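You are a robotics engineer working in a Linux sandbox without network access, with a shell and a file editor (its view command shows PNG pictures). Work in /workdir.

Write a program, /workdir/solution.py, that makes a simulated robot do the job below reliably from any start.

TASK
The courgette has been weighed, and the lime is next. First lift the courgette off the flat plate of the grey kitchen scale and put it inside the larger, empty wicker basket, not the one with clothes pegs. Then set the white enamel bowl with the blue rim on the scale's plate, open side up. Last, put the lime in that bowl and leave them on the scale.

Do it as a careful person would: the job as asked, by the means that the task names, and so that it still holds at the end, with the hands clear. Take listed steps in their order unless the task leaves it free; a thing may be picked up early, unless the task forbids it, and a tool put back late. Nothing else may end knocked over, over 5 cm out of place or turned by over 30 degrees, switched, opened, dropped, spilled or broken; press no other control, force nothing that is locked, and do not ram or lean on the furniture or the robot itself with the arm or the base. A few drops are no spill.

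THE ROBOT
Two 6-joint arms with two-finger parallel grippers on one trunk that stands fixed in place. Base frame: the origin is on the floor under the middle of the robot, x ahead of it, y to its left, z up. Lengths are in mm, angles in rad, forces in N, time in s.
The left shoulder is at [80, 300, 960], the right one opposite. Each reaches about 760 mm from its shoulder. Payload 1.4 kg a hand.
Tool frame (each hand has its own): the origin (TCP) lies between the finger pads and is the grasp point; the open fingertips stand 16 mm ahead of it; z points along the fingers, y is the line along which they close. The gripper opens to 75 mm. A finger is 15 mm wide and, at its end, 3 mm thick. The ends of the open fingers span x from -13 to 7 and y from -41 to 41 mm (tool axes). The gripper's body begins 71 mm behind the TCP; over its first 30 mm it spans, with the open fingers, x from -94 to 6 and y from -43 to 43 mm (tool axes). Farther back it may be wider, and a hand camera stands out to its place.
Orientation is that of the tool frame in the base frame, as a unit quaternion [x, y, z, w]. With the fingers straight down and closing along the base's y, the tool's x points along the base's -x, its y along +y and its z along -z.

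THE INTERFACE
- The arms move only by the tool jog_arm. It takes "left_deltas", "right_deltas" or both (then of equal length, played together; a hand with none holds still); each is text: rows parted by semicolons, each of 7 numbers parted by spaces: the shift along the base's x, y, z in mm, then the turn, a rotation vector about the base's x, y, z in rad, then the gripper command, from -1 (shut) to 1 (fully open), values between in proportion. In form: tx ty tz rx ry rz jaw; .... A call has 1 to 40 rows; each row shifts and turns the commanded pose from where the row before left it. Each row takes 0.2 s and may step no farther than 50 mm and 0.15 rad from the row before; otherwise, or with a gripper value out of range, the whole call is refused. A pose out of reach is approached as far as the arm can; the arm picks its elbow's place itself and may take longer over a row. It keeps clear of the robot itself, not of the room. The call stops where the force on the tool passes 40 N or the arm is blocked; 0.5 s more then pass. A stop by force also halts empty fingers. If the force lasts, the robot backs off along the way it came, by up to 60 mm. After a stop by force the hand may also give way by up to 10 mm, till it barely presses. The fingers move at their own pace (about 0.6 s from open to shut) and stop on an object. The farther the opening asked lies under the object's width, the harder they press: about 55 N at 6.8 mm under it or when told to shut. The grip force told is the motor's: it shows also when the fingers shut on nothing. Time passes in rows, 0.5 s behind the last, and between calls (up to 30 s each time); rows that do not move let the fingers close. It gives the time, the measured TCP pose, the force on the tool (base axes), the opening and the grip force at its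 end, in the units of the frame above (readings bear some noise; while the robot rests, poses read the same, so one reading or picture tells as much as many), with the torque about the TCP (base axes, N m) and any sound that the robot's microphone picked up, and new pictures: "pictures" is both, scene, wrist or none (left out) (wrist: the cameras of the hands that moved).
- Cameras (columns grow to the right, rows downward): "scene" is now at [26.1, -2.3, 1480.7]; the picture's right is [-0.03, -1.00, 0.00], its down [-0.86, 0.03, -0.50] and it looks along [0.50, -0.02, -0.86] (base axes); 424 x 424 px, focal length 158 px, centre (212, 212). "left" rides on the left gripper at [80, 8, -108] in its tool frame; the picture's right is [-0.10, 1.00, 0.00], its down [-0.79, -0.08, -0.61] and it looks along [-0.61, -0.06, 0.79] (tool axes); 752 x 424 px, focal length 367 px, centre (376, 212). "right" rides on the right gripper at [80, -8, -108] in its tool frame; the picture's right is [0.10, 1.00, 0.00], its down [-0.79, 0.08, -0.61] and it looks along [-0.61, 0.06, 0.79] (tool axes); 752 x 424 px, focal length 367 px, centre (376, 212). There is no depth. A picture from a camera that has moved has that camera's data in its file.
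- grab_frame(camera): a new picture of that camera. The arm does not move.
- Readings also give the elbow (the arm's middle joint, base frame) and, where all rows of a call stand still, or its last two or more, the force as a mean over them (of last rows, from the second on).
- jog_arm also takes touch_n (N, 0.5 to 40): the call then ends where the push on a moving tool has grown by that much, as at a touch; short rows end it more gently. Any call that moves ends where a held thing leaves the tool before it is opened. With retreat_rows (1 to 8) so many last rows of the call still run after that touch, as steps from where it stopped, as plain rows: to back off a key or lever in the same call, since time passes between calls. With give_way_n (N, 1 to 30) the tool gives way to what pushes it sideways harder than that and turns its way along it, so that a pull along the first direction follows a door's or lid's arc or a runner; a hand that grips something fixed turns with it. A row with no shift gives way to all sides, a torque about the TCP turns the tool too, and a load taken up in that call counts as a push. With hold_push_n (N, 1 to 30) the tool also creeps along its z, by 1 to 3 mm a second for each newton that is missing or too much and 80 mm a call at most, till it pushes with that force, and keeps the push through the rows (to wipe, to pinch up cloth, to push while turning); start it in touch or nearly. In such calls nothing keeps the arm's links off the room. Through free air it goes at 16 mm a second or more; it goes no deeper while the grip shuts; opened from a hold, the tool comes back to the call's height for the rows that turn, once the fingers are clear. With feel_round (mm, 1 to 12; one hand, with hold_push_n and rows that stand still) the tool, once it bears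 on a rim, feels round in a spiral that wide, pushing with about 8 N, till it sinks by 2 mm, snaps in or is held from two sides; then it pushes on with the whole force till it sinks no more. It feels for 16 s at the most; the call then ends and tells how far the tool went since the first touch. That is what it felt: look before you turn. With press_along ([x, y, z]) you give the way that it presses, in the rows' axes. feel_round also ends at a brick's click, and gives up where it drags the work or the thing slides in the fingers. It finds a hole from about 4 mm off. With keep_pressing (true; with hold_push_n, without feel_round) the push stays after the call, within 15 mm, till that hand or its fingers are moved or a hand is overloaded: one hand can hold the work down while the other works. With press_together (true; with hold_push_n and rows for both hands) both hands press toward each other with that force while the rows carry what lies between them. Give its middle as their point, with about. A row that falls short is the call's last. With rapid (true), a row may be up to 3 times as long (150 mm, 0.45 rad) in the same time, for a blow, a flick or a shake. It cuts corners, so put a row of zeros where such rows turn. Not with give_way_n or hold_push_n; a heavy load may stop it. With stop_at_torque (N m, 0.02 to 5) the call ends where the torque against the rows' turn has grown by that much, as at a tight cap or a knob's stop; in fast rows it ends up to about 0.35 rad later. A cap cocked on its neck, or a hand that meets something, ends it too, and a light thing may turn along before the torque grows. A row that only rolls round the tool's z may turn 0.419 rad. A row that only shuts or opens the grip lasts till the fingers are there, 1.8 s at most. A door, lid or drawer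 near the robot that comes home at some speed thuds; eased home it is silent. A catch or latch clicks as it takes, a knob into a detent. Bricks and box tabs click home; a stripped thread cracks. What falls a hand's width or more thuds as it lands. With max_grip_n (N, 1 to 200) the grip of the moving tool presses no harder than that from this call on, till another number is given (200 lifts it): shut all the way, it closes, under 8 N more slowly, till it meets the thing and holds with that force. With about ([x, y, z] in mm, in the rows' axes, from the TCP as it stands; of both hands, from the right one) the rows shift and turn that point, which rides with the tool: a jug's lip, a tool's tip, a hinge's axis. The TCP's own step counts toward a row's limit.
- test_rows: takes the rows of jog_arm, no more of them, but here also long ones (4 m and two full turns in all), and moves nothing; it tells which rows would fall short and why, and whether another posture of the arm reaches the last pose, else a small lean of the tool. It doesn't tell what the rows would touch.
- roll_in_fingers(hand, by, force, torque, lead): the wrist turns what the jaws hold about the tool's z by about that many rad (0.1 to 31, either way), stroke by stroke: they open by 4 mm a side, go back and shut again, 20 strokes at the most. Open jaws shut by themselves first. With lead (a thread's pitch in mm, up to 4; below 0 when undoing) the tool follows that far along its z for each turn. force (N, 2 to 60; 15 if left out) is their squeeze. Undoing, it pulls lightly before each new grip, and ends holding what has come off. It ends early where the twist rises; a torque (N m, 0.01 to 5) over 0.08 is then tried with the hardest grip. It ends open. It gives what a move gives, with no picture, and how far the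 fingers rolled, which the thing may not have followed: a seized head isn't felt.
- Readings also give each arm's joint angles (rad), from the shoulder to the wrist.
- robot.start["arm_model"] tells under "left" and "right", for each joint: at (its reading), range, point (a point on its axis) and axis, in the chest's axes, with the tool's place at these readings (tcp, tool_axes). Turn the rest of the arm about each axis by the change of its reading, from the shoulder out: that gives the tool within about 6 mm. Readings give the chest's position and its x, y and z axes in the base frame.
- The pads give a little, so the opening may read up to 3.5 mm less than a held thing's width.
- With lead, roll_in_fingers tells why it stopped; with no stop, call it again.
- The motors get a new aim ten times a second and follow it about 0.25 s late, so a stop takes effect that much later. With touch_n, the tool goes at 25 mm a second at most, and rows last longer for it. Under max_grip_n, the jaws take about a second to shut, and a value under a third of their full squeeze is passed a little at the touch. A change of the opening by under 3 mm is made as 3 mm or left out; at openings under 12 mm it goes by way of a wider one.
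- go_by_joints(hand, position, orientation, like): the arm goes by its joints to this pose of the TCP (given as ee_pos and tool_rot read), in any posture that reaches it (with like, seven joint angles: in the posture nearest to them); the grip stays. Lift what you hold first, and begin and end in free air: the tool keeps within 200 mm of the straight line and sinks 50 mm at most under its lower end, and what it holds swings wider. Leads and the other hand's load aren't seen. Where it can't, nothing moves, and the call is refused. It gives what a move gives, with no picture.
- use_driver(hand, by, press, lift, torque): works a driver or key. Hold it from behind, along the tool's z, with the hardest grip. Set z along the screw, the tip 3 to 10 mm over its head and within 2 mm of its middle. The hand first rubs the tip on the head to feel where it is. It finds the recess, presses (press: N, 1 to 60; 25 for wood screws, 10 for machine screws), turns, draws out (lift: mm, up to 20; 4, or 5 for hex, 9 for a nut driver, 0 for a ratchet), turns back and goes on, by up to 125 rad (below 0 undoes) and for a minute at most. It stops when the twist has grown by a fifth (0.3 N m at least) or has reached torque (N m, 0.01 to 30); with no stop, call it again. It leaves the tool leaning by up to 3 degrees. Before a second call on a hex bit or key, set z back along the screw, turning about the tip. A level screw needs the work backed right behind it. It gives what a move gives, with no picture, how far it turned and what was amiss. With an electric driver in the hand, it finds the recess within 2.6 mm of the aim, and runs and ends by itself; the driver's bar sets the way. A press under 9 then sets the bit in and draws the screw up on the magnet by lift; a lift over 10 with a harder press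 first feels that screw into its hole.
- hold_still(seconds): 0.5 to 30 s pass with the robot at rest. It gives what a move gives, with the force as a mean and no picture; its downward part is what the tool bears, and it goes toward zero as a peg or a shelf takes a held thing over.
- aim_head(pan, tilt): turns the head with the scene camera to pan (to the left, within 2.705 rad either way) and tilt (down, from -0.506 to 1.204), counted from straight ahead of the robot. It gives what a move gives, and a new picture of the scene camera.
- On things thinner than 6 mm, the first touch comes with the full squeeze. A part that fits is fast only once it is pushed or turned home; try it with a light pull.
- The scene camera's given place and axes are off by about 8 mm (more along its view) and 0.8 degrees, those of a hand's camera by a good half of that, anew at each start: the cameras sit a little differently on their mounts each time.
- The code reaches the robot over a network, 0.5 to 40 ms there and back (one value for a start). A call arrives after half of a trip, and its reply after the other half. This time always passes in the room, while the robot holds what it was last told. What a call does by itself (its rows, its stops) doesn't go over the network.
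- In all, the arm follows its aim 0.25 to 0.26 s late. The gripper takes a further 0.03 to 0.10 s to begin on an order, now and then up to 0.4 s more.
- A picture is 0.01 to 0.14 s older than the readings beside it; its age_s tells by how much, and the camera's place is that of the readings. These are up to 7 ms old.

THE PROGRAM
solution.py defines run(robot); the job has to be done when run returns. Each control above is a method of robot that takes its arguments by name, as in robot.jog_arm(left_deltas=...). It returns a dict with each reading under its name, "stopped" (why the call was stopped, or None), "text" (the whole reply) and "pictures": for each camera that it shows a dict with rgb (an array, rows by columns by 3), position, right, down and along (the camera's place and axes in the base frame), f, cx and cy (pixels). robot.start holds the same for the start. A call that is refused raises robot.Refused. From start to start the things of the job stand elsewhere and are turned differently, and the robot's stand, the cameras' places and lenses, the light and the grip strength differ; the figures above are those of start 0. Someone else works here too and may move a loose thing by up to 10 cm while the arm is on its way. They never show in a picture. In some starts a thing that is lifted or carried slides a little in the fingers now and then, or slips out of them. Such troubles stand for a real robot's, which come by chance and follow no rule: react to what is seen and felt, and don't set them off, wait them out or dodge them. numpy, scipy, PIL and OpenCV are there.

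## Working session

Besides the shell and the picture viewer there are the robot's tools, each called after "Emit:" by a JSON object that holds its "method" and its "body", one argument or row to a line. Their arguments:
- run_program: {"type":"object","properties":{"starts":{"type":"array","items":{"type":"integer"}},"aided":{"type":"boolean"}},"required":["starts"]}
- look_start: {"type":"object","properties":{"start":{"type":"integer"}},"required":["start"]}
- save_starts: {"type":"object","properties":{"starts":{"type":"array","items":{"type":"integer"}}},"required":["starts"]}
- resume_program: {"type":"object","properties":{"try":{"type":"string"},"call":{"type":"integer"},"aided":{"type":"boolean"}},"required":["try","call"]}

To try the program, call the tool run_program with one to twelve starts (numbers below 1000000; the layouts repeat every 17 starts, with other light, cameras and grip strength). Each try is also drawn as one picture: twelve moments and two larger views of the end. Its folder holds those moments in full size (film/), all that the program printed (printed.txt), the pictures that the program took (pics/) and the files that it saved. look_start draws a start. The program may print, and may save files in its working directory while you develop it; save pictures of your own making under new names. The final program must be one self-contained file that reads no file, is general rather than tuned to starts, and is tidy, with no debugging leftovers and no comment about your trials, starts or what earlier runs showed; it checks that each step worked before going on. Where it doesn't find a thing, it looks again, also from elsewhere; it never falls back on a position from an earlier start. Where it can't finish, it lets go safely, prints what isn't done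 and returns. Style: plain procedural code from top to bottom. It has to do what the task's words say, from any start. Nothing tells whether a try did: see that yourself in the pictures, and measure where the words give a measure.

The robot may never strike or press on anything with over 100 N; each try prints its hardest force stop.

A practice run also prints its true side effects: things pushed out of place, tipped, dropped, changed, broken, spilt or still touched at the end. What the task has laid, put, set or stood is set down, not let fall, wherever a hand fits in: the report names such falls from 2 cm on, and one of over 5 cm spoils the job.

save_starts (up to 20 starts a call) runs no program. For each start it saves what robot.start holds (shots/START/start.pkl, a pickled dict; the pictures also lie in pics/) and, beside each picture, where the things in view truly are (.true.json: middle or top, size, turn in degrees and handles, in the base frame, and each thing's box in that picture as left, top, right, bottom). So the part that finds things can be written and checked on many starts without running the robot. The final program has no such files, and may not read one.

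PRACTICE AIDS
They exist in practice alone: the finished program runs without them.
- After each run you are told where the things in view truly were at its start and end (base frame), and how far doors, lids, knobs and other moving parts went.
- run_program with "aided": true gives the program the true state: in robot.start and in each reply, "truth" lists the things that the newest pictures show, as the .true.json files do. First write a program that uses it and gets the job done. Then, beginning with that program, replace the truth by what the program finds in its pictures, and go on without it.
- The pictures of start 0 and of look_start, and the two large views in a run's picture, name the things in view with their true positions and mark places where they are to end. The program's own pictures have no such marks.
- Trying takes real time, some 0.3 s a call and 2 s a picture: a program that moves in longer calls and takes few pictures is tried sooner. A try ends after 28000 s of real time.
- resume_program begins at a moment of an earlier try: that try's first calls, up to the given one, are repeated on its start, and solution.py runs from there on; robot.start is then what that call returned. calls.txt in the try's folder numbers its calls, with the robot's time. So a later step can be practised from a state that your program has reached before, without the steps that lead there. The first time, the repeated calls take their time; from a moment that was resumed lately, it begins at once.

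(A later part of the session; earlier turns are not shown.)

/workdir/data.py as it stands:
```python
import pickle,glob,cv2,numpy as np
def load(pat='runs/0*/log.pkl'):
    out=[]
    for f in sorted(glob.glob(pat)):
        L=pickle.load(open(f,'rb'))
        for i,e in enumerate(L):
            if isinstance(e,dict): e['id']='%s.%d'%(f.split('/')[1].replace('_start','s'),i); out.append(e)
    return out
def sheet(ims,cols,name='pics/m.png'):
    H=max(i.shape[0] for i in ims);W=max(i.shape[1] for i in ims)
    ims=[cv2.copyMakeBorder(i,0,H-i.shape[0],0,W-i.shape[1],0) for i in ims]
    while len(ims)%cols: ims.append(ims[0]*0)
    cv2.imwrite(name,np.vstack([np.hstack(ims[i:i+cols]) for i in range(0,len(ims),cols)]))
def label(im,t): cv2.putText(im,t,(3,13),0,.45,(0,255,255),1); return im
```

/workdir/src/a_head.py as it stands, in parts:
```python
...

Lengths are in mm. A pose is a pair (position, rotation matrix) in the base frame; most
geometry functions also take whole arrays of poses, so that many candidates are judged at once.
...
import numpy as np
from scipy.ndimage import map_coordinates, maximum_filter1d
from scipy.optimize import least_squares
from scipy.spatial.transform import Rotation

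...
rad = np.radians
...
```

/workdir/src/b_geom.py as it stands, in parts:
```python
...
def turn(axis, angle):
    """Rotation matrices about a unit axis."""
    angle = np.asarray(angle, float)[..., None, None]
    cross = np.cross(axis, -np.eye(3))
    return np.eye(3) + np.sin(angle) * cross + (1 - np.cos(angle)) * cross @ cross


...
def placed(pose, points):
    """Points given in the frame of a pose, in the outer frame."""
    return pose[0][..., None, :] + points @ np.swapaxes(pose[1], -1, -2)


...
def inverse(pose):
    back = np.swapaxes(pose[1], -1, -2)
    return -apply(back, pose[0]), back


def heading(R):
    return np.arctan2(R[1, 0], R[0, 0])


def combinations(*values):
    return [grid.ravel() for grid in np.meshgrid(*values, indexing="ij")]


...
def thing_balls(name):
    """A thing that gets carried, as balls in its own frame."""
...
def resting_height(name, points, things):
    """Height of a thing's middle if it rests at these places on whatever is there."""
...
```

View /workdir/pics/m.png

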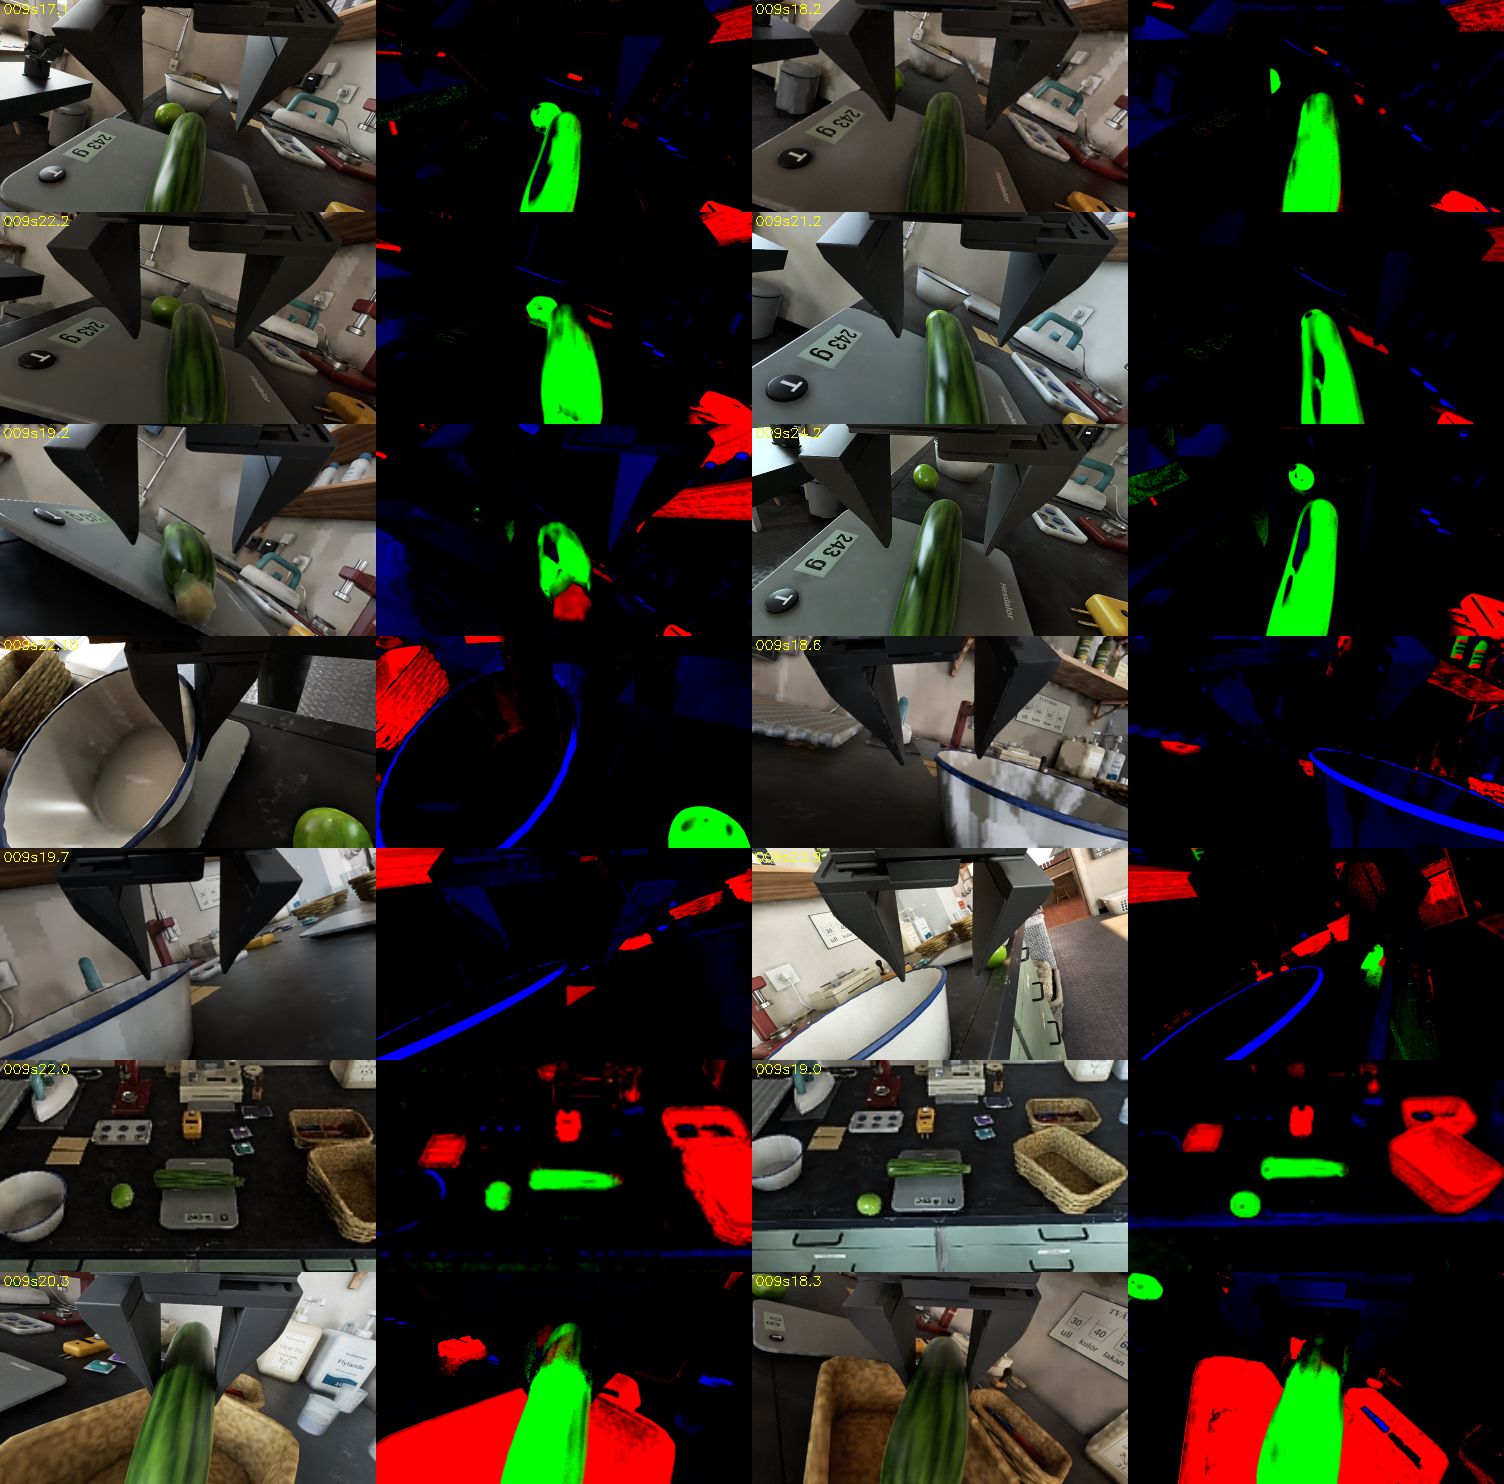

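```bash
cd /workdir; cat > src/c_see.py <<'E'

# ---------------------------------------------------------------- seeing

def ramp(value, low, high):
    return np.clip((value - low) / (high - low), 0, 1)


def colour_maps(rgb):
    """How green, wicker-coloured, blue and light each pixel is, with the colour cast taken out."""
    image = cv2.GaussianBlur(rgb.astype(np.float32), (0, 0), 0.6) + 1
    top = image.max(-1)
    grey = image[(np.ptp(image, axis=-1) <= 0.35 * top) & (top > 25) & (top < 240)]
    if len(grey):
        image /= np.median(grey / grey.mean(1, keepdims=True), 0)
    r, g, b = np.moveaxis(image, -1, 0)
    green = ramp(np.minimum(g - 0.65 * r - 0.35 * b, g - b) / (g + 10), 0.06, 0.34)
    wicker = ramp(np.minimum(r - b, 2 * (g - b)) / (r + 10), 0.18, 0.46) * (1 - green)
    return {"green": green, "wicker": wicker, "blue": ramp((b - np.maximum(r, g)) / (b + 10), 0.02, 0.3),
            "light": np.log(image.min(-1) + 12) / 0.6}


def project(view, points):
    """Columns, rows and depths of points in a picture."""
    x, y, depth = np.moveaxis((points - view["position"]) @ view["axes"], -1, 0)
    scale = view["f"] / np.maximum(depth, 10)
    return view["cx"] - 0.5 + x * scale, view["cy"] - 0.5 + y * scale, depth


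def hide(view, pose, balls, margin):
    """Mark what a convex group of balls covers as unknown."""
    corners = (balls[:, None, :3] + (balls[:, None, 3:] + margin) * SPOKES).reshape(-1, 3)
    column, row, depth = project(view, placed(pose, corners))
    if (depth > 10).any():
        hull = cv2.convexHull(np.c_[column, row][depth > 10].astype(np.int32))
        cv2.fillConvexPoly(view["hidden"], hull, 1)


def view_of(picture, offset=0.0):
    view = {key: picture[key] for key in ("f", "cx", "cy")}
    view["position"] = np.array(picture["position"]) - offset
    view["axes"] = np.array([picture["right"], picture["down"], picture["along"]]).T
    view["hidden"] = np.zeros(picture["rgb"].shape[:2], np.uint8)
    view["near"] = picture["rgb"].shape[1] > picture["rgb"].shape[0]
    return view | colour_maps(picture["rgb"])


def unit(vectors):
    return vectors / (np.linalg.norm(vectors, axis=-1, keepdims=True) + 1e-9)


def ring(half_x, half_y, corner, z, count=48):
    """Evenly spaced points round a level rectangle with round corners, and its direction there."""
    angles = rad(np.arange(0.5, 361))
    arcs = np.c_[np.cos(angles), np.sin(angles)]
    line = np.sign(arcs) * [half_x - corner, half_y - corner] + corner * arcs
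    run = np.r_[0, np.cumsum(np.linalg.norm(np.diff(line, axis=0), axis=1))]
    angles = np.interp(np.arange(count) / count * run[-1], run, angles)
    points = [np.interp(np.arange(count) / count * run[-1], run, part) for part in line.T]
    return np.c_[(*points, np.full(count, z))], np.c_[-np.sin(angles), np.cos(angles), np.zeros(count)]


def outline(view, name, pose):
    """Points on a thing's outline as the camera would see it, and the way out of it at each."""
    eye = placed(inverse(pose), view["position"][None])
    if name in BODY:
        balls = np.array(BODY[name], float)
        cap = np.arange(-75, 76, 25)
        index = np.r_[np.tile(np.arange(len(balls)), 2), np.repeat([0, -1], len(cap))]
        angle = rad(np.r_[np.repeat([90, -90], len(balls)), cap + 180, cap])[:, None]
        centres, radius = balls[index, :1] * X, balls[index, 1:]
        back = unit(eye - centres)
        side = unit(np.cross(back, X))
        outward = np.cos(angle) * np.cross(side, back) + np.sin(angle) * side
        sine = np.minimum(radius / np.linalg.norm(eye - centres, axis=-1, keepdims=True), 0.9)
        outward = np.sqrt(1 - sine**2) * outward + sine * back
        points = centres + radius * outward
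    else:
        points, along = ring(*TOP_EDGE[name])
        if name == "basket" or (name == "bowl" and not view["near"]):
            # Where the outer wall faces the camera, the foot makes the outline.
            foot, foot_along = ring(*FOOT_EDGE[name])
            facing = ((eye - points) * np.cross(along, points - foot)).sum(-1, keepdims=True) > 0
            points, along = np.where(facing, foot, points), np.where(facing, foot_along, along)
        outward = unit(np.cross(along, eye - points))
    return placed(pose, points), outward @ np.swapaxes(pose[1], -1, -2)


def edges(view, name, points, outward, offsets, blur):
    """How well the picture shows the thing's edge at these offsets from points; nan where unknown."""
    colour = "blue" if name == "bowl" and view["near"] else COLOUR[name]
    column, row, depth = project(view, points[..., None, :] + offsets[:, None] * outward[..., None, :])
    image = np.where(view["hidden"], np.nan, view[colour])
    profile = map_coordinates(image, [row, np.where(depth > 10, column, -1)], order=1, cval=np.nan)
    steps = np.arange(-2 * blur, 2 * blur + 1) / blur
    kernel = (1 - steps**2 if colour == "blue" else -steps) * np.exp(-steps**2 / 2)
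    kernel -= kernel.mean()
    return sliding_window_view(profile, len(kernel), -1) @ (kernel / kernel[kernel > 0].sum())


def refine(view, name, pose, expected, spread):
    """Pull a pose onto the edges in a picture, held toward the expected one by its spread.

    Gives the pose, and which share of the outline is in view and which share agrees.
    """
    pace, doubt = (0.5, 1.0) if view["near"] else (1.2, 1.5)
    for reach in (16, 12, 8, 6, 4, 4, 3):
        points, outward = outline(view, name, pose)
        offsets = pace * np.arange(-int(reach * doubt / pace) - 6, int(reach * doubt / pace) + 7)
        strength = edges(view, name, points, outward, offsets, 3)
        offsets = offsets[6:-6]
        in_view = np.isfinite(strength[:, len(offsets) // 2])
        liking = np.nan_to_num(strength) / (1 + (offsets / offsets[-1])**2)
        best = liking.argmax(-1)
        weight = ramp(np.nan_to_num(strength[np.arange(len(best)), best]), 0.15, 0.5) * in_view
        weight /= 1 + (2 * offsets[best] / offsets[-1])**4
        slopes = np.c_[outward, np.cross(points - pose[0], outward)]
        pull = slopes.T * weight / (2.5 * doubt)**2
        astray = np.r_[expected[0] - pose[0], Rotation.from_matrix(expected[1] @ pose[1].T).as_rotvec()]
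        step = np.linalg.solve(pull @ slopes + np.diag(spread**-2.0), pull @ offsets[best] + astray / spread**2)
        pose = pose[0] + step[:3], Rotation.from_rotvec(step[3:]).as_matrix() @ pose[1]
    return pose, in_view.mean(), weight.mean()


def search(view, name, places, yaws, things, spread):
    """The best fit of a thing that rests at one of these places: (pose, share in view, share agreeing)."""
    index, yaw = combinations(np.arange(len(places)), yaws)
    middles = places[index] + np.outer(resting_height(name, places, things)[index], Z)
    scores = []
    for part in np.array_split(np.arange(len(yaw)), 1 + len(yaw) // 2000):
        points, outward = outline(view, name, (middles[part], turn(Z, yaw[part])))
        strength = edges(view, name, points, outward, 4.0 * np.arange(-4, 5), 1)
        scores.append(ramp(np.nan_to_num(strength) * [0.7, 0.9, 1, 0.9, 0.7], 0.1, 0.7).max(-1).mean(-1))
    scores, fits = np.concatenate(scores), []
    for _ in range(6):
        best = scores.argmax()
        guess = middles[best], turn(Z, yaw[best])
        fits.append(refine(view, name, guess, guess, spread))
        scores[(np.linalg.norm(middles - guess[0], axis=1) < 25) & (np.cos(yaw - yaw[best]) > 0.8)] = -1
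    return max(fits, key=lambda fit: fit[2])


def grid(middle, half_x, half_y, pitch):
    x, y = combinations(np.arange(-half_x, half_x + 1, pitch), np.arange(-half_y, half_y + 1, pitch))
    return np.c_[x + middle[0], y + middle[1], 0 * x]
E
cat >> src/a_head.py <<'E'

# What things look like: round ones as (x, radius) of balls in a row, the others as level
# edges (half length, half width, corner radius, z).
BODY = {"lime": [(-9, 20.0), (0, 23.5), (9, 20.0)],
        "courgette": [(-84, 20.5)] + [(x, 22.0 - 0.02 * (x + 70)) for x in range(-70, 71, 14)] + [(82, 15), (95, 9)]}
TOP_EDGE = {"scale": (110, 85, 15, 9), "basket": (119, 89, 32, 35), "bowl": (81, 81, 81, 32)}
FOOT_EDGE = {"basket": (106, 78, 28, -38), "bowl": (62, 62, 62, -32)}
COLOUR = {"scale": "light", "basket": "wicker", "bowl": "light", "courgette": "green", "lime": "green"}
YAWS = {"scale": rad(np.arange(-30, 31, 10)), "basket": rad(np.arange(0, 180, 10)), "bowl": [0.0],
        "courgette": rad(np.arange(0, 360, 10)), "lime": rad([0, 60, 120])}
SPOKES = np.array([v / np.linalg.norm(v) for v in np.mgrid[-1:2, -1:2, -1:2].reshape(3, -1).T if v.any()])
E
sed -i 's/^from scipy.optimize import least_squares$//; s/^from scipy.ndimage import/from numpy.lib.stride_tricks import sliding_window_view\nfrom scipy.ndimage import/' src/a_head.py
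python - <<'E'
s=open('/workdir/src/a_head.py').read().replace("maximum_filter1d\n\nfrom scipy.spatial","maximum_filter1d\nfrom scipy.spatial"); open('/workdir/src/a_head.py','w').write(s)
E
cat > lib.py <<'E'
from data import *
import time,sys
exec(''.join(open(f'src/{n}.py').read() for n in('a_head','b_geom','c_see','d_plan')))
np.set_printoptions(precision=1,suppress=True,linewidth=170)
def tp(e,n):
    x=e['true'][n]; return np.array(x['centre']),turn(Z,rad(x['yaw']+90*(n=='scale')))
def tthings(e): return {n:tp(e,n) for n in e['true']}
def dyaw(a,b,n): 
    m=360 if n=='courgette' else 180
    return 0 if n=='bowl' else (np.degrees(heading(a[1])-heading(b[1]))+m/2)%m-m/2
def dots(im,view,name,pose,col=(0,0,255),k=1,o=(0,0),r=1):
    c,rw,d=project(view,outline(view,name,pose)[0])
    for a,b,z in zip(c,rw,d):
        if z>10: cv2.circle(im,(int(((a+.5-o[0])*k-.5)*16),int(((b+.5-o[1])*k-.5)*16)),int(r*16),col,-1,cv2.LINE_AA,4)
def tool(e): r=e['reading']; h=e['hand']; return np.array(r[h+'_ee_pos']),Rotation.from_quat(r[h+'_tool_rot']).as_matrix()
E
cat > t_scene0.py <<'E'
from lib import *
D=[e for e in load() if e['kind']=='survey']
ims=[]; res={}
for e in D:
    if not e['id'].endswith('.0'): continue
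    v=view_of(e['pic']); T=tthings(e); s=e['id']
    im=cv2.resize(e['pic']['rgb'][175:265,85:345,::-1],None,fx=4,fy=4,interpolation=cv2.INTER_CUBIC)
    for n in COLOUR:
        p,a,b=refine(v,n,T[n],T[n],np.array([30,30,.5,.003,.003,.3]))
        s+=' | %s %s %3.0f %.2f'%(n[:2],(p[0]-T[n][0])[:2].round(),dyaw(p,T[n],n),b)
        dots(im,v,n,p,k=4,o=(85,175),r=1.3)
    print(s); ims.append(label(im,e['id']))
sheet([ims[i] for i in (2,3,6,9)],1)
E
python t_scene0.py
```

```text
008s16.0 | sc [-11.  11.]   0 0.79 | ba [-15.  13.]   0 0.51 | bo [-3. 16.]   0 0.76 | co [-10.   9.]  -1 0.76 | li [-5.  0.]   6 0.44
009s17.0 | sc [ -9. -12.]   1 0.81 | ba [ -3. -10.]  -4 0.38 | bo [-10. -14.]   0 0.92 | co [-10.  -5.]  -1 0.87 | li [-5. -5.]  -2 0.52
009s18.0 | sc [-7.  3.]   1 0.86 | ba [5. 2.]   1 0.76 | bo [-5. -0.]   0 0.97 | co [-8.  6.]  -1 0.87 | li [-5.  4.]  -4 0.85
009s19.0 | sc [-20.   9.]   1 0.86 | ba [-2. 13.]   4 0.49 | bo [-26.  -2.]   0 0.99 | co [-20.  15.]  -0 0.83 | li [-9.  2.]   4 0.51
009s20.0 | sc [-5.  1.]  -0 0.70 | ba [-9.  5.]   2 0.52 | bo [3. 8.]   0 0.58 | co [-3. 11.]  -1 0.85 | li [-9. -6.]   8 0.47
009s21.0 | sc [8. 4.]   0 0.73 | ba [10.  5.]   4 0.54 | bo [13. 10.]   0 0.83 | co [10. 13.]  -1 0.81 | li [-4.  1.] -11 0.43
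009s22.0 | sc [ 1. -4.]  -0 0.86 | ba [ 9. -4.]  -2 0.59 | bo [ 6. -8.]   0 0.98 | co [-0. -3.]  -2 0.89 | li [-0. -2.]   3 0.66
009s23.0 | sc [ 7. -3.]   0 0.77 | ba [ 8. -9.]   4 0.36 | bo [13. -0.]   0 0.88 | co [7. 2.]  -2 0.87 | li [ 2. -2.]  -5 0.53
009s24.0 | sc [2. 5.]  -0 0.88 | ba [13. -2.]  -2 0.60 | bo [8. 5.]   0 0.92 | co [ 0. 10.]  -2 0.93 | li [1. 6.] -10 0.83
009s25.0 | sc [ 9. 13.]  -0 0.66 | ba [11. -1.]  -6 0.44 | bo [17. 26.]   0 0.45 | co [12. 20.]  -3 0.84 | li [7. 8.] -11 0.51
```

View /workdir/pics/m.png

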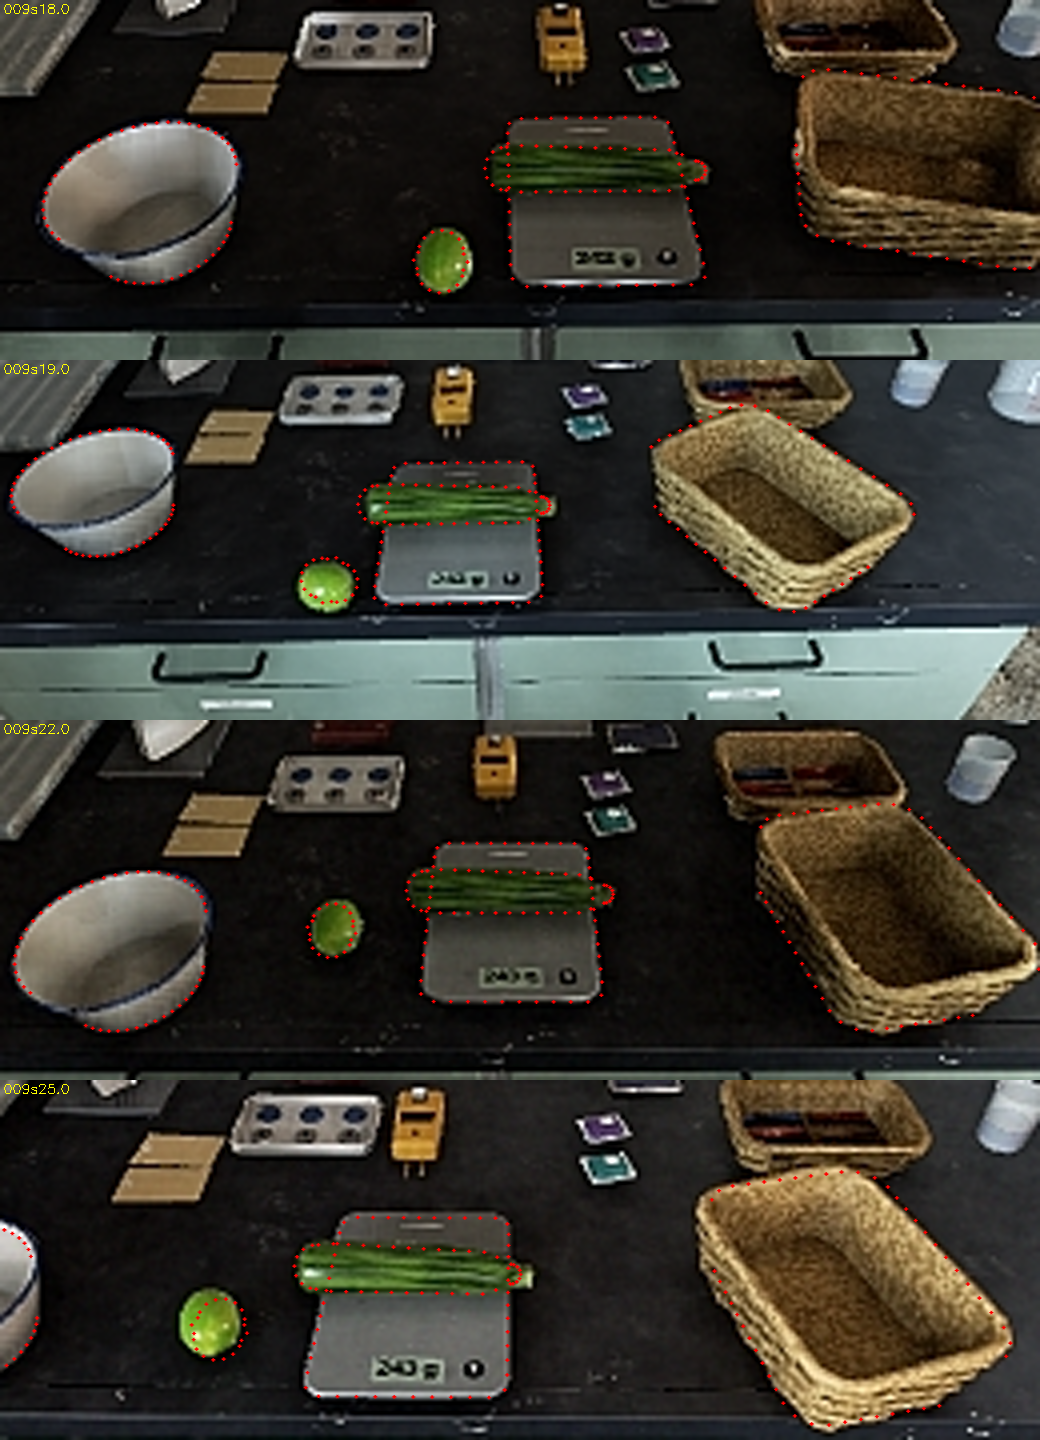

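```bash
cd /workdir; python - <<'E'
p='src/c_see.py'; s=open(p).read()
s=s.replace("np.cos(angle) * np.cross(side, back)","np.cos(angle) * np.cross(side, back) * SGN")
open(p,'w').write(s.replace(" * SGN",""))
import numpy as np
back=np.array([0,0,1.]);side=np.cross(back,[1,0,0]);print(np.cross(side,back))
E
grep -n "cap" src/c_see.py
```

```text
[1. 0. 0.]
67:        cap = np.arange(-75, 76, 25)
68:        index = np.r_[np.tile(np.arange(len(balls)), 2), np.repeat([0, -1], len(cap))]
69:        angle = rad(np.r_[np.repeat([90, -90], len(balls)), cap + 180, cap])[:, None]
```

```bash
cd /workdir; python - <<'E'
p='src/c_see.py'; s=open(p).read()
old=s[s.index("    green = ramp("):s.index("def project")]
new='''    bright = cv2.dilate(np.maximum(r, g), cv2.getStructuringElement(cv2.MORPH_ELLIPSE, (5, 5))) + 10
    green = ramp(np.minimum(g - 0.65 * r - 0.35 * b, g - b) / bright, 0.04, 0.3)
    wicker = ramp(np.minimum(r - b, 2 * (g - b)) / bright, 0.1, 0.42) * (1 - green)
    return {"green": green, "wicker": wicker, "blue": ramp((b - np.maximum(r, g)) / (b + 10), 0.02, 0.3),
            "light": np.log(image.min(-1) + 12) / 0.6}


'''
s=s.replace(old,new)
s=s.replace("for reach in (16, 12, 8, 6, 4, 4, 3):","for reach in (16, 12, 9, 7, 6, 5, 5):")
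open(p,'w').write(s)
E
cat >> lib.py <<'E'
def resid(v,n,p,reach=8):
    pts,out=outline(v,n,p); pace=.5 if v['near'] else 1.2; k=int(reach/pace)
    off=pace*np.arange(-k-6,k+7); st=np.nan_to_num(edges(v,n,pts,out,off,3)); off=off[6:-6]
    return np.where(st.max(-1)>.25,off[st.argmax(-1)],np.nan)
E
cat > t_scene1.py <<'E'
from lib import *
import warnings; warnings.simplefilter('ignore')
D=[e for e in load() if e['kind']=='survey']
res={n:[] for n in COLOUR}
for e in D:
    if not e['id'].endswith('.0'): continue
    v=view_of(e['pic']); T=tthings(e); s=e['id']
    for n in COLOUR:
        p,a,b=refine(v,n,T[n],T[n],np.array([30,30,.5,.003,.003,.3]))
        s+=' | %s %s %3.0f %.2f'%(n[:2],(p[0]-T[n][0])[:2].round(),dyaw(p,T[n],n),b)
        r=resid(v,n,p,12)
        if n=='basket':
            low=outline(v,n,p)[0][:,2]<960; r=np.r_[np.where(low,np.nan,r),np.where(low,r,np.nan)]
        res[n].append(r)
    print(s)
for n in res: print(n,np.nanmedian(res[n],0).round().tolist())
E
python t_scene1.py | sed 's/\.0,/,/g'
```

```text
008s16.0 | sc [-11.  11.]   0 0.82 | ba [-3.  8.]  -0 0.74 | bo [-3. 16.]   0 0.75 | co [-10.  12.]  -3 0.91 | li [-6. 12.]   3 0.89
009s17.0 | sc [-10. -12.]   1 0.88 | ba [  5. -19.]   1 0.93 | bo [-11. -14.]   0 0.93 | co [-10. -10.]  -1 0.91 | li [-11. -12.]  -2 0.94
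009s18.0 | sc [-7.  3.]   1 0.86 | ba [4. 2.]   0 0.82 | bo [-5. -0.]   0 0.98 | co [-8.  4.]  -2 0.86 | li [-4.  1.]  -2 0.98
009s19.0 | sc [-20.   9.]   1 0.86 | ba [-1. 11.]   2 0.76 | bo [-26.  -2.]   0 0.99 | co [-21.  11.]  -1 0.86 | li [-19.   3.]   3 0.99
009s20.0 | sc [-6.  1.]  -0 0.67 | ba [-1. -8.]  -0 0.79 | bo [3. 8.]   0 0.54 | co [-4.  4.]  -3 0.84 | li [-0.  6.]  -6 0.91
009s21.0 | sc [8. 4.]   0 0.79 | ba [18. -5.]   1 0.93 | bo [13.  9.]   0 0.73 | co [9. 7.]  -3 0.82 | li [9. 6.] -10 0.96
009s22.0 | sc [ 1. -4.]  -0 0.88 | ba [11. -4.]   0 0.75 | bo [ 6. -8.]   0 0.98 | co [ 0. -3.]  -3 0.91 | li [ 3. -6.]   1 0.98
009s23.0 | sc [ 7. -2.]  -0 0.82 | ba [ 15. -10.]   0 0.87 | bo [12. -1.]   0 0.88 | co [ 7. -2.]  -3 0.84 | li [ 7. -3.]  -3 0.98
009s24.0 | sc [2. 5.]  -0 0.92 | ba [8. 2.]  -0 0.95 | bo [7. 4.]   0 0.97 | co [1. 6.]  -3 0.83 | li [4. 4.]  -6 1.00
009s25.0 | sc [ 9. 13.]  -0 0.70 | ba [13.  2.]  -0 0.90 | bo [16. 27.]   0 0.50 | co [12. 16.]  -4 0.88 | li [15. 19.]   1 0.87
scale [2, -1, 1, 2, -5, 12, 12, 12, 2, 2, 2, 2, 2, 2, -1, 1, 2, 2, 2, 2, 2, 2, 2, 2, 1, -1, 2, 2, 2, 2, 2, 2, 1, -5, 11, 2, 1, 1, 1, 2, 4, 3, 3, 2, 2, 3, 3, 3.0]
basket [-2, -2, -2, -2, 1, 1, 1, 1, 1, 1, 1, 1, 0, 1, -2, -2, 1, 1, 2, 2, 1, 2, 2, 3, 2, 1, 1, -1, 1, 2, 0, 1, 1, 1, 1, 1, 1, 1, 0, -4, 0, 2, 2, 1, 0, 0, -1, -1, 1, -1, -2, -1, 1, -1, 0, 2, -2, 0, 1, 1, -2, 1, 0, -1, -2, 0, 0, -1, 0, 2, 1, 0, -1, 1, 0, -2, -1, 1, -1, -1, 1, 1, -1, 0, 1, 0, -2, -1, 2, 1, 1, 3, 3, 2, 2, 4.0]
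bowl [4, 4, 2, 2, 2, 2, 2, 2, 2, 2, 3, 2, 3, 2, 2, 2, 2, 2, 2, 4, 4, 4, 2, 1, 2, 2, 2, 2, 2, 2, 1, 1, 1, 2, 1, 2, 3, 2, 2, 2, 2, 3, 4, 3, 4, 5, 5, 4.0]
courgette [0, -1, 0, -1, -1, 0, 1, 2, 2, 1, 1, -4, -3, -1, 2, -1, -1, -1, -1, -1, -1, 0, 0, 0, 0, -1, 0, 1, -1, -1, -1, -2, 0, 4, 4, 0, -1, -1, -1, -2, -2, -1.0]
lime [3, 1, 4, 4, 1, 4, 2, 1, 1, 0, 1, 1, 2, 2, 1, 1, 1, 1, 1, 1.0]
```

```bash
cd /workdir; cat > t_cal.py <<'E'
from lib import *
from scipy.optimize import least_squares
import warnings; warnings.simplefilter('ignore')
D=[e for e in load() if e['kind']=='survey' and e['id'].endswith('.0')]
V=[view_of(e['pic']) for e in D]; TT=[tthings(e) for e in D]
x0=np.r_[TOP_EDGE['basket'],FOOT_EDGE['basket'][:3],81,32,62,110,85,9]
def setp(x):
    TOP_EDGE['basket']=tuple(x[:4]); FOOT_EDGE['basket']=(*x[4:7],-38); TOP_EDGE['bowl']=(x[7],)*3+(x[8],); FOOT_EDGE['bowl']=(x[9],)*3+(-32,); TOP_EDGE['scale']=(x[10],x[11],15,x[12])
def cam(v,c): 
    w=dict(v); w['position']=v['position']+c[:3]; w['axes']=Rotation.from_rotvec(c[3:]/800).as_matrix()@v['axes']; return w
z=np.r_[x0,np.zeros(6*len(D))]; n0=len(x0)
for it,reach in enumerate((30,20,12,10,8)):
    setp(z[:n0]); obs=[]
    for i,(v,T) in enumerate(zip(V,TT)):
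        w=cam(v,z[n0+6*i:][:6])
        for n in COLOUR:
            pts,out=outline(w,n,T[n]); r=resid(w,n,T[n],reach); ok=np.isfinite(r)
            c,rw,d=project(w,pts+np.nan_to_num(r)[:,None]*out); ray=unit(np.c_[(c+.5-w['cx'])/w['f'],(rw+.5-w['cy'])/w['f'],0*c+1])
            obs.append((i,n,ok,ray,out,pts))
    def f(z):
        setp(z[:n0]); R=[]
        for i,n,ok,ray,out,p0 in obs:
            w=cam(V[i],z[n0+6*i:][:6]); pts,_=outline(w,n,TT[i][n]); pts=np.where(np.linalg.norm(pts-p0,axis=1)[:,None]>30,p0,pts); d=pts-w['position']; q=(ray@w['axes'].T)*np.linalg.norm(d,axis=1)[:,None]
            R.append(((q-d)*out).sum(1)[ok]/1.5)
        return np.concatenate(R+[(z[:n0]-x0)/4,z[n0:]/6])
    z=least_squares(f,z,loss='soft_l1',max_nfev=4,diff_step=None).x
    print(z[:n0])
print(z[n0:].reshape(-1,6))
E
time python t_cal.py
```

```text
[119.3  90.3  32.1  37.6 104.5  75.3  28.3  83.5  34.1  61.1 111.1  86.6   8.6]
[119.1  89.3  32.9  40.2 103.1  70.9  28.8  84.8  34.5  61.7 113.4  86.7   7.8]
[117.8  88.7  35.7  42.6 100.6  69.8  30.1  85.3  35.5  61.9 113.   86.2   9.5]
[117.9  88.7  35.8  42.6 100.7  70.   30.1  85.   35.3  62.  113.1  86.2   9.2]
[118.6  89.6  40.1  43.4  99.7  68.5  29.1  85.2  34.8  62.2 113.3  86.4   9.5]
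[[ 13.1  -2.9   0.4 -10.4   2.3  -0.9]
 [  1.6  10.4  -0.1   7.3  -6.5  -5.5]
 [ -8.    2.8   2.7  -2.3  -9.3  -5. ]
 [ -0.9  -4.9  10.    3.5  -6.9 -10.1]
 [ 18.8   2.8  -2.7 -10.3  11.7   0.5]
 [ -1.6  -6.6  -3.3   0.4   3.1   2.1]
 [-10.    1.2  10.8  -0.2   0.8   3.9]
 [ -7.    4.5  -0.1  -3.6   0.6   1. ]
 [-10.5  -6.5  -0.8  -2.9  -7.2   6.9]
 [  0.1  -6.1 -10.  -12.1   0.4   4.1]]
real	0m12.073s
user	0m12.774s
sys	0m0.213s
```

```bash
cd /workdir; python - <<'E'
p='src/a_head.py'; s=open(p).read()
s=s.replace('''TOP_EDGE = {"scale": (110, 85, 15, 9), "basket": (119, 89, 32, 35), "bowl": (81, 81, 81, 32)}
FOOT_EDGE = {"basket": (106, 78, 28, -38), "bowl": (62, 62, 62, -32)}''','''TOP_EDGE = {"scale": (111, 86, 15, 9), "basket": (118, 89, 35, 41), "bowl": (85, 85, 85, 35)}
FOOT_EDGE = {"basket": (100, 70, 30, -38), "bowl": (62, 62, 62, -32)}
BLUE_LINE = (82, 82, 82, 33)''')
s=s.replace('[(-9, 20.0), (0, 23.5), (9, 20.0)]','[(-9, 20.5), (0, 24.0), (9, 20.5)]')
open(p,'w').write(s)
p='src/c_see.py'; s=open(p).read()
s=s.replace('''        points, along = ring(*TOP_EDGE[name])
        if name == "basket" or (name == "bowl" and not view["near"]):''','''        blue = name == "bowl" and view["near"]
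        points, along = ring(*BLUE_LINE if blue else TOP_EDGE[name])
        if name in FOOT_EDGE and not blue:''')
open(p,'w').write(s)
E
cat > t_scene.py <<'E'
from lib import *
D=[e for e in load(sys.argv[1] if len(sys.argv)>1 else 'runs/0*/log.pkl') if e['kind']=='survey']
from multiprocessing import Pool
cv2.setNumThreads(1)
def one(e):
    v=view_of(e['pic']); T=tthings(e); s=e['id'].ljust(10); th={}; t=time.time()
    for n in COLOUR:
        if n=='lime': hide(v,th['courgette'],thing_balls('courgette'),2)
        p,a,b=search(v,n,grid((600,0),240,640,16),YAWS[n],th,np.array([30,30,.5,.003,.003,.3])); th[n]=p
        d=p[0]-T[n][0]
        if n=='scale': d0=d
        else: d=d-d0*[1,1,0]
        s+=' | %s %4.0f%4.0f%4.0f %3.0f %.2f'%(n[:2],*d,dyaw(p,T[n],n)*(n!='lime'),b)
    return s+' %.1fs'%(time.time()-t)
with Pool(2) as P:
    for s in P.imap(one,D): print(s)
E
OMP_NUM_THREADS=1 python t_scene.py
```

```text
008s16.0   | sc  -11  11   0   0 0.87 | ba   -1   2   0   0 0.74 | bo    5   5  -0   0 0.99 | co    0   1   0  -3 0.91 | li    4   1   0   0 0.92 9.0s
008s16.4   | sc  -10  11   0   0 0.99 | ba   -0   2   0   0 0.75 | bo    5   5  -0   0 0.99 | co   15  32   0   5 0.55 | li    4   1   0   0 0.92 8.7s
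008s16.9   | sc  -10  11   0   0 0.99 | ba   -0   2   0  -0 0.75 | bo    4   3  -0   0 0.99 | co   -6 -19   0 172 0.55 | li    4   1   0  -0 0.91 8.8s
008s16.13  | sc  -13  11   0   0 0.66 | ba    2   2   0   0 0.76 | bo   11   1  -0   0 0.97 | co   -4 -18   0 172 0.52 | li    7   2   0  -0 0.94 8.6s
008s16.17  | sc  -13  10   0  -1 0.65 | ba    2   3   0   0 0.76 | bo   10   2  -0   0 0.99 | co   -4 -19   0 172 0.55 | li    4   0   1   0 0.89 8.9s
009s17.0   | sc   -9 -12   0   1 0.87 | ba    9  -1   0   1 0.93 | bo   -3  -4  -1   0 1.00 | co   -0   2   0  -2 0.92 | li   -1  -0   0   0 0.96 8.9s
009s17.4   | sc   -9 -13   0   0 0.99 | ba    9  -1   0   1 0.93 | bo   -4  -3  -1   0 1.00 | co   12 -11  -1 -179 0.63 | li   -2   1   0   0 0.96 9.1s
009s17.8   | sc  -10 -12   0   1 0.69 | ba   10  -1   0   1 0.93 | bo    8   0  -0   0 0.98 | co   13 -11  -1 -179 0.63 | li   -0   0   0   0 0.96 9.0s
009s17.12  | sc  -10 -13   0   1 0.68 | ba   10  -1   0   1 0.93 | bo    8  -1  -0   0 0.99 | co   13 -12  -1 -178 0.62 | li    4   0   1   0 0.90 8.9s
009s18.0   | sc   -6   4  -0   1 0.84 | ba    3   4  -0   0 0.86 | bo   -1  -6  -1   0 0.99 | co   -2   0  -0  -2 0.86 | li    2  -2  -0  -0 0.98 8.9s
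009s18.4   | sc   -6   3  -0   1 0.97 | ba    3   6  -0  -1 0.76 | bo   -1  -5  -1   0 0.99 | co    0  -2  -0 176 0.46 | li    2  -2  -0  -0 0.98 9.1s
009s18.8   | sc   -5   3  -0   0 0.71 | ba    2   6  -0  -1 0.77 | bo    2   1  -1   0 0.95 | co    0  -1  -0 177 0.46 | li    1  -2  -0  -0 0.98 8.8s
009s18.12  | sc   -6   3  -0   0 0.70 | ba    2   6  -0  -1 0.76 | bo    4   1  -1   0 0.93 | co   -0  -1  -0 177 0.47 | li    1  -0   1  -0 0.84 8.7s
009s19.0   | sc  -20   9  -0   2 0.84 | ba    9   6  -0   2 0.77 | bo   -9 -13  -1   0 0.92 | co   -1   2  -0  -1 0.86 | li    1  -5   0  -0 0.99 8.7s
009s19.4   | sc  -20   8  -0   1 0.97 | ba    9   7  -0   2 0.77 | bo   -9 -12  -1   0 0.93 | co    8   3  -3 175 0.60 | li    1  -4   0  -0 0.99 9.3s
009s19.9   | sc   87-377  -0  30 0.71 | ba  -98 393  -0   2 0.77 | bo  -81 389 -18   0 0.99 | co  -99 389  -3 175 0.61 | li -106 381   0  -0 0.99 9.5s
009s19.13  | sc   87-377  -0  30 0.70 | ba  -97 393  -0   2 0.77 | bo  -82 389 -18   0 1.00 | co  -98 389  -3 175 0.62 | li  -88 388 -18   0 0.91 9.1s
009s20.0   | sc   -5   2   0  -0 0.79 | ba   -2  -2   0  -0 0.74 | bo    6  11  -0   0 0.92 | co    1   2   0  -3 0.84 | li    5   5   0  -0 0.93 8.9s
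009s20.4   | sc   -5   2   0   0 0.85 | ba   -1  -3   0   1 0.70 | bo    6  10  -0   0 0.92 | co    2  -5   0 172 0.63 | li    5   4   0  -0 0.93 9.7s
009s20.7   | sc   -5   2   0  -0 0.84 | ba   -2  -3   0   1 0.71 | bo    7   7  -0   0 0.93 | co   -1  -5   0 172 0.63 | li    4   4   0  -0 0.93 9.1s
009s20.10  | sc   -5   2   0  -0 0.86 | ba   -1  -3   0   0 0.71 | bo    6   7  -0   0 0.95 | co    1  -5   0 173 0.64 | li    5   4   0  -0 0.91 8.6s
009s20.14  | sc   86-392   0 -18 0.73 | ba  -93 392   0   0 0.71 | bo  -64 391 -18   0 0.74 | co  -90 390   0 173 0.65 | li  -86 398   0  -0 0.93 8.6s
009s20.18  | sc   88-393   0 -18 0.69 | ba  -94 393   0   1 0.71 | bo  -64 392 -18   0 0.78 | co  -92 390   0 172 0.64 | li  -73 394 -17  -0 0.98 9.0s
009s21.0   | sc    8   4   0   0 0.84 | ba    2  -4   0   1 0.90 | bo    3   4  -0   0 0.99 | co    0   2   0  -3 0.82 | li    1   2  -0  -0 0.95 9.3s
009s21.3   | sc    9   4   0  -0 0.84 | ba    2  -4   0   1 0.89 | bo    2   4  -0   0 0.98 | co   -2   5   0  -2 0.75 | li    1   3   0  -0 0.97 9.0s
009s21.7   | sc    9   4   0   0 0.98 | ba    2  -4   0   1 0.87 | bo    2   4  -0   0 0.98 | co   10 -26   2  -6 0.67 | li    1   3  -0  -0 0.97 9.3s
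009s21.15  | sc    9   4   0  -0 0.97 | ba    2  -5   0   1 0.88 | bo  375-945 -57   0 0.57 | co   10 -27   2  -6 0.69 | li   -0   2   0  -0 0.92 9.1s
009s21.17  | sc    9   4   0  -0 0.98 | ba    2  -5   0   1 0.87 | bo  471-1453 925   0 0.56 | co   10 -27   2  -6 0.71 | li   -0   2   0  -0 0.92 8.8s
009s21.18  | sc    9   4   0  -0 0.97 | ba    2  -5   0   1 0.87 | bo  471-1453 925   0 0.55 | co   10 -27   2  -6 0.69 | li   -0   2   0  -0 0.93 8.9s
009s22.0   | sc    1  -4  -0  -0 0.86 | ba    2   6  -0   0 0.76 | bo    3  -6  -1   0 0.99 | co   -1   2  -0  -3 0.93 | li    3  -2  -0   0 0.99 8.9s
009s22.3   | sc    1  -4  -0  -0 0.90 | ba    2   7  -0  -1 0.83 | bo    3  -6  -1   0 0.99 | co   17  -0 -18  -2 0.89 | li    3  -1  -0   0 0.97 8.9s
009s22.7   | sc    1  -4  -0  -0 0.98 | ba    2   6  -0  -1 0.82 | bo    3  -6  -1   0 0.99 | co  -21 -13  -0 168 0.47 | li    3  -2  -0   0 0.98 9.0s
009s22.11  | sc    2  -5  -0  -1 0.69 | ba    1   7  -0  -0 0.83 | bo    4   2  -1   0 0.92 | co  -16  -7  -0 167 0.48 | li    2  -1   0   0 0.99 9.0s
009s22.15  | sc   85-460   0  13 0.70 | ba  -83 463  -0  -1 0.82 | bo  -60 457 -18   0 0.91 | co  -99 447  -0 167 0.48 | li  -66 456 -17   0 0.86 8.8s
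009s23.0   | sc    7  -3   0   0 0.87 | ba    1  -2  -0   0 0.87 | bo    3   1  -1   0 1.00 | co   -1   1   0  -3 0.84 | li   -0  -0   0   0 0.99 8.8s
009s23.3   | sc    7  -3   0   0 0.85 | ba    1  -2   0   1 0.83 | bo    3   1  -0   0 1.00 | co   -1   3   2  -3 0.83 | li    0   0   0  -0 1.00 9.1s
009s23.7   | sc    8  -3   0   0 0.98 | ba   -0  -1   0   0 0.84 | bo    2   1  -0   0 1.00 | co    3  18   2  -4 0.48 | li   -1   0   0  -0 1.00 9.0s
009s23.11  | sc    5  -3  -0  -0 0.68 | ba    2  -1   0   0 0.85 | bo    8  -1  -1   0 1.00 | co    5  16   2  -4 0.49 | li    2   0   0  -0 1.00 8.7s
009s23.15  | sc    5  -4  -0  -1 0.68 | ba    2  -0   0   0 0.84 | bo    8  -1  -1   0 0.99 | co    4  17   2  -5 0.48 | li    3  -1   1  -0 0.72 8.7s
009s24.0   | sc    2   5  -0   0 0.90 | ba   -3   1  -0  -0 0.94 | bo    3  -3  -1   0 0.99 | co   -1   1  -0  -3 0.83 | li    2  -2  -0  -0 0.99 9.0s
009s24.4   | sc    2   5   0  -0 0.99 | ba   -3   2  -0  -0 0.94 | bo    3  -2  -1   0 0.99 | co    0  15  -0  -4 0.56 | li    1  -1  -0  -0 0.99 9.1s
009s24.8   | sc    2   4  -0  -1 0.68 | ba   -3   2  -0  -0 0.94 | bo    6  -1  -1   0 0.98 | co   -9 -38  -0 166 0.50 | li    2  -1  -0  -0 0.99 9.0s
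009s24.12  | sc    2   4  -0  -1 0.67 | ba   -3   2  -0  -0 0.94 | bo    6  -1  -1   0 0.98 | co    1  15  -0  -4 0.53 | li    7  -2   1  -0 0.75 9.1s
009s25.0   | sc   11  13   0  -0 0.81 | ba   -6  -6   0  -0 0.89 | bo    7  15  -0   0 0.95 | co    1   3   0  -4 0.88 | li    4   7   0  -0 0.89 9.0s
009s25.4   | sc   11  13   0  -0 0.93 | ba   -6  -7   0  -0 0.89 | bo    7  14  -0   0 0.94 | co   -7 -11   0 169 0.64 | li    4   7   0  -0 0.89 8.6s
009s25.8   | sc   80-406   0  19 0.70 | ba  -75 413   0  -0 0.90 | bo  -44 426 -18   0 0.77 | co  -74 410   0 170 0.62 | li  -65 426   0  -0 0.88 8.8s
009s25.12  | sc    8  13   0  -1 0.69 | ba   -2  -6   0  -0 0.90 | bo   11   2  -0   0 0.99 | co   -1  -9   0 170 0.63 | li    6   0   1   0 0.95 9.2s
```

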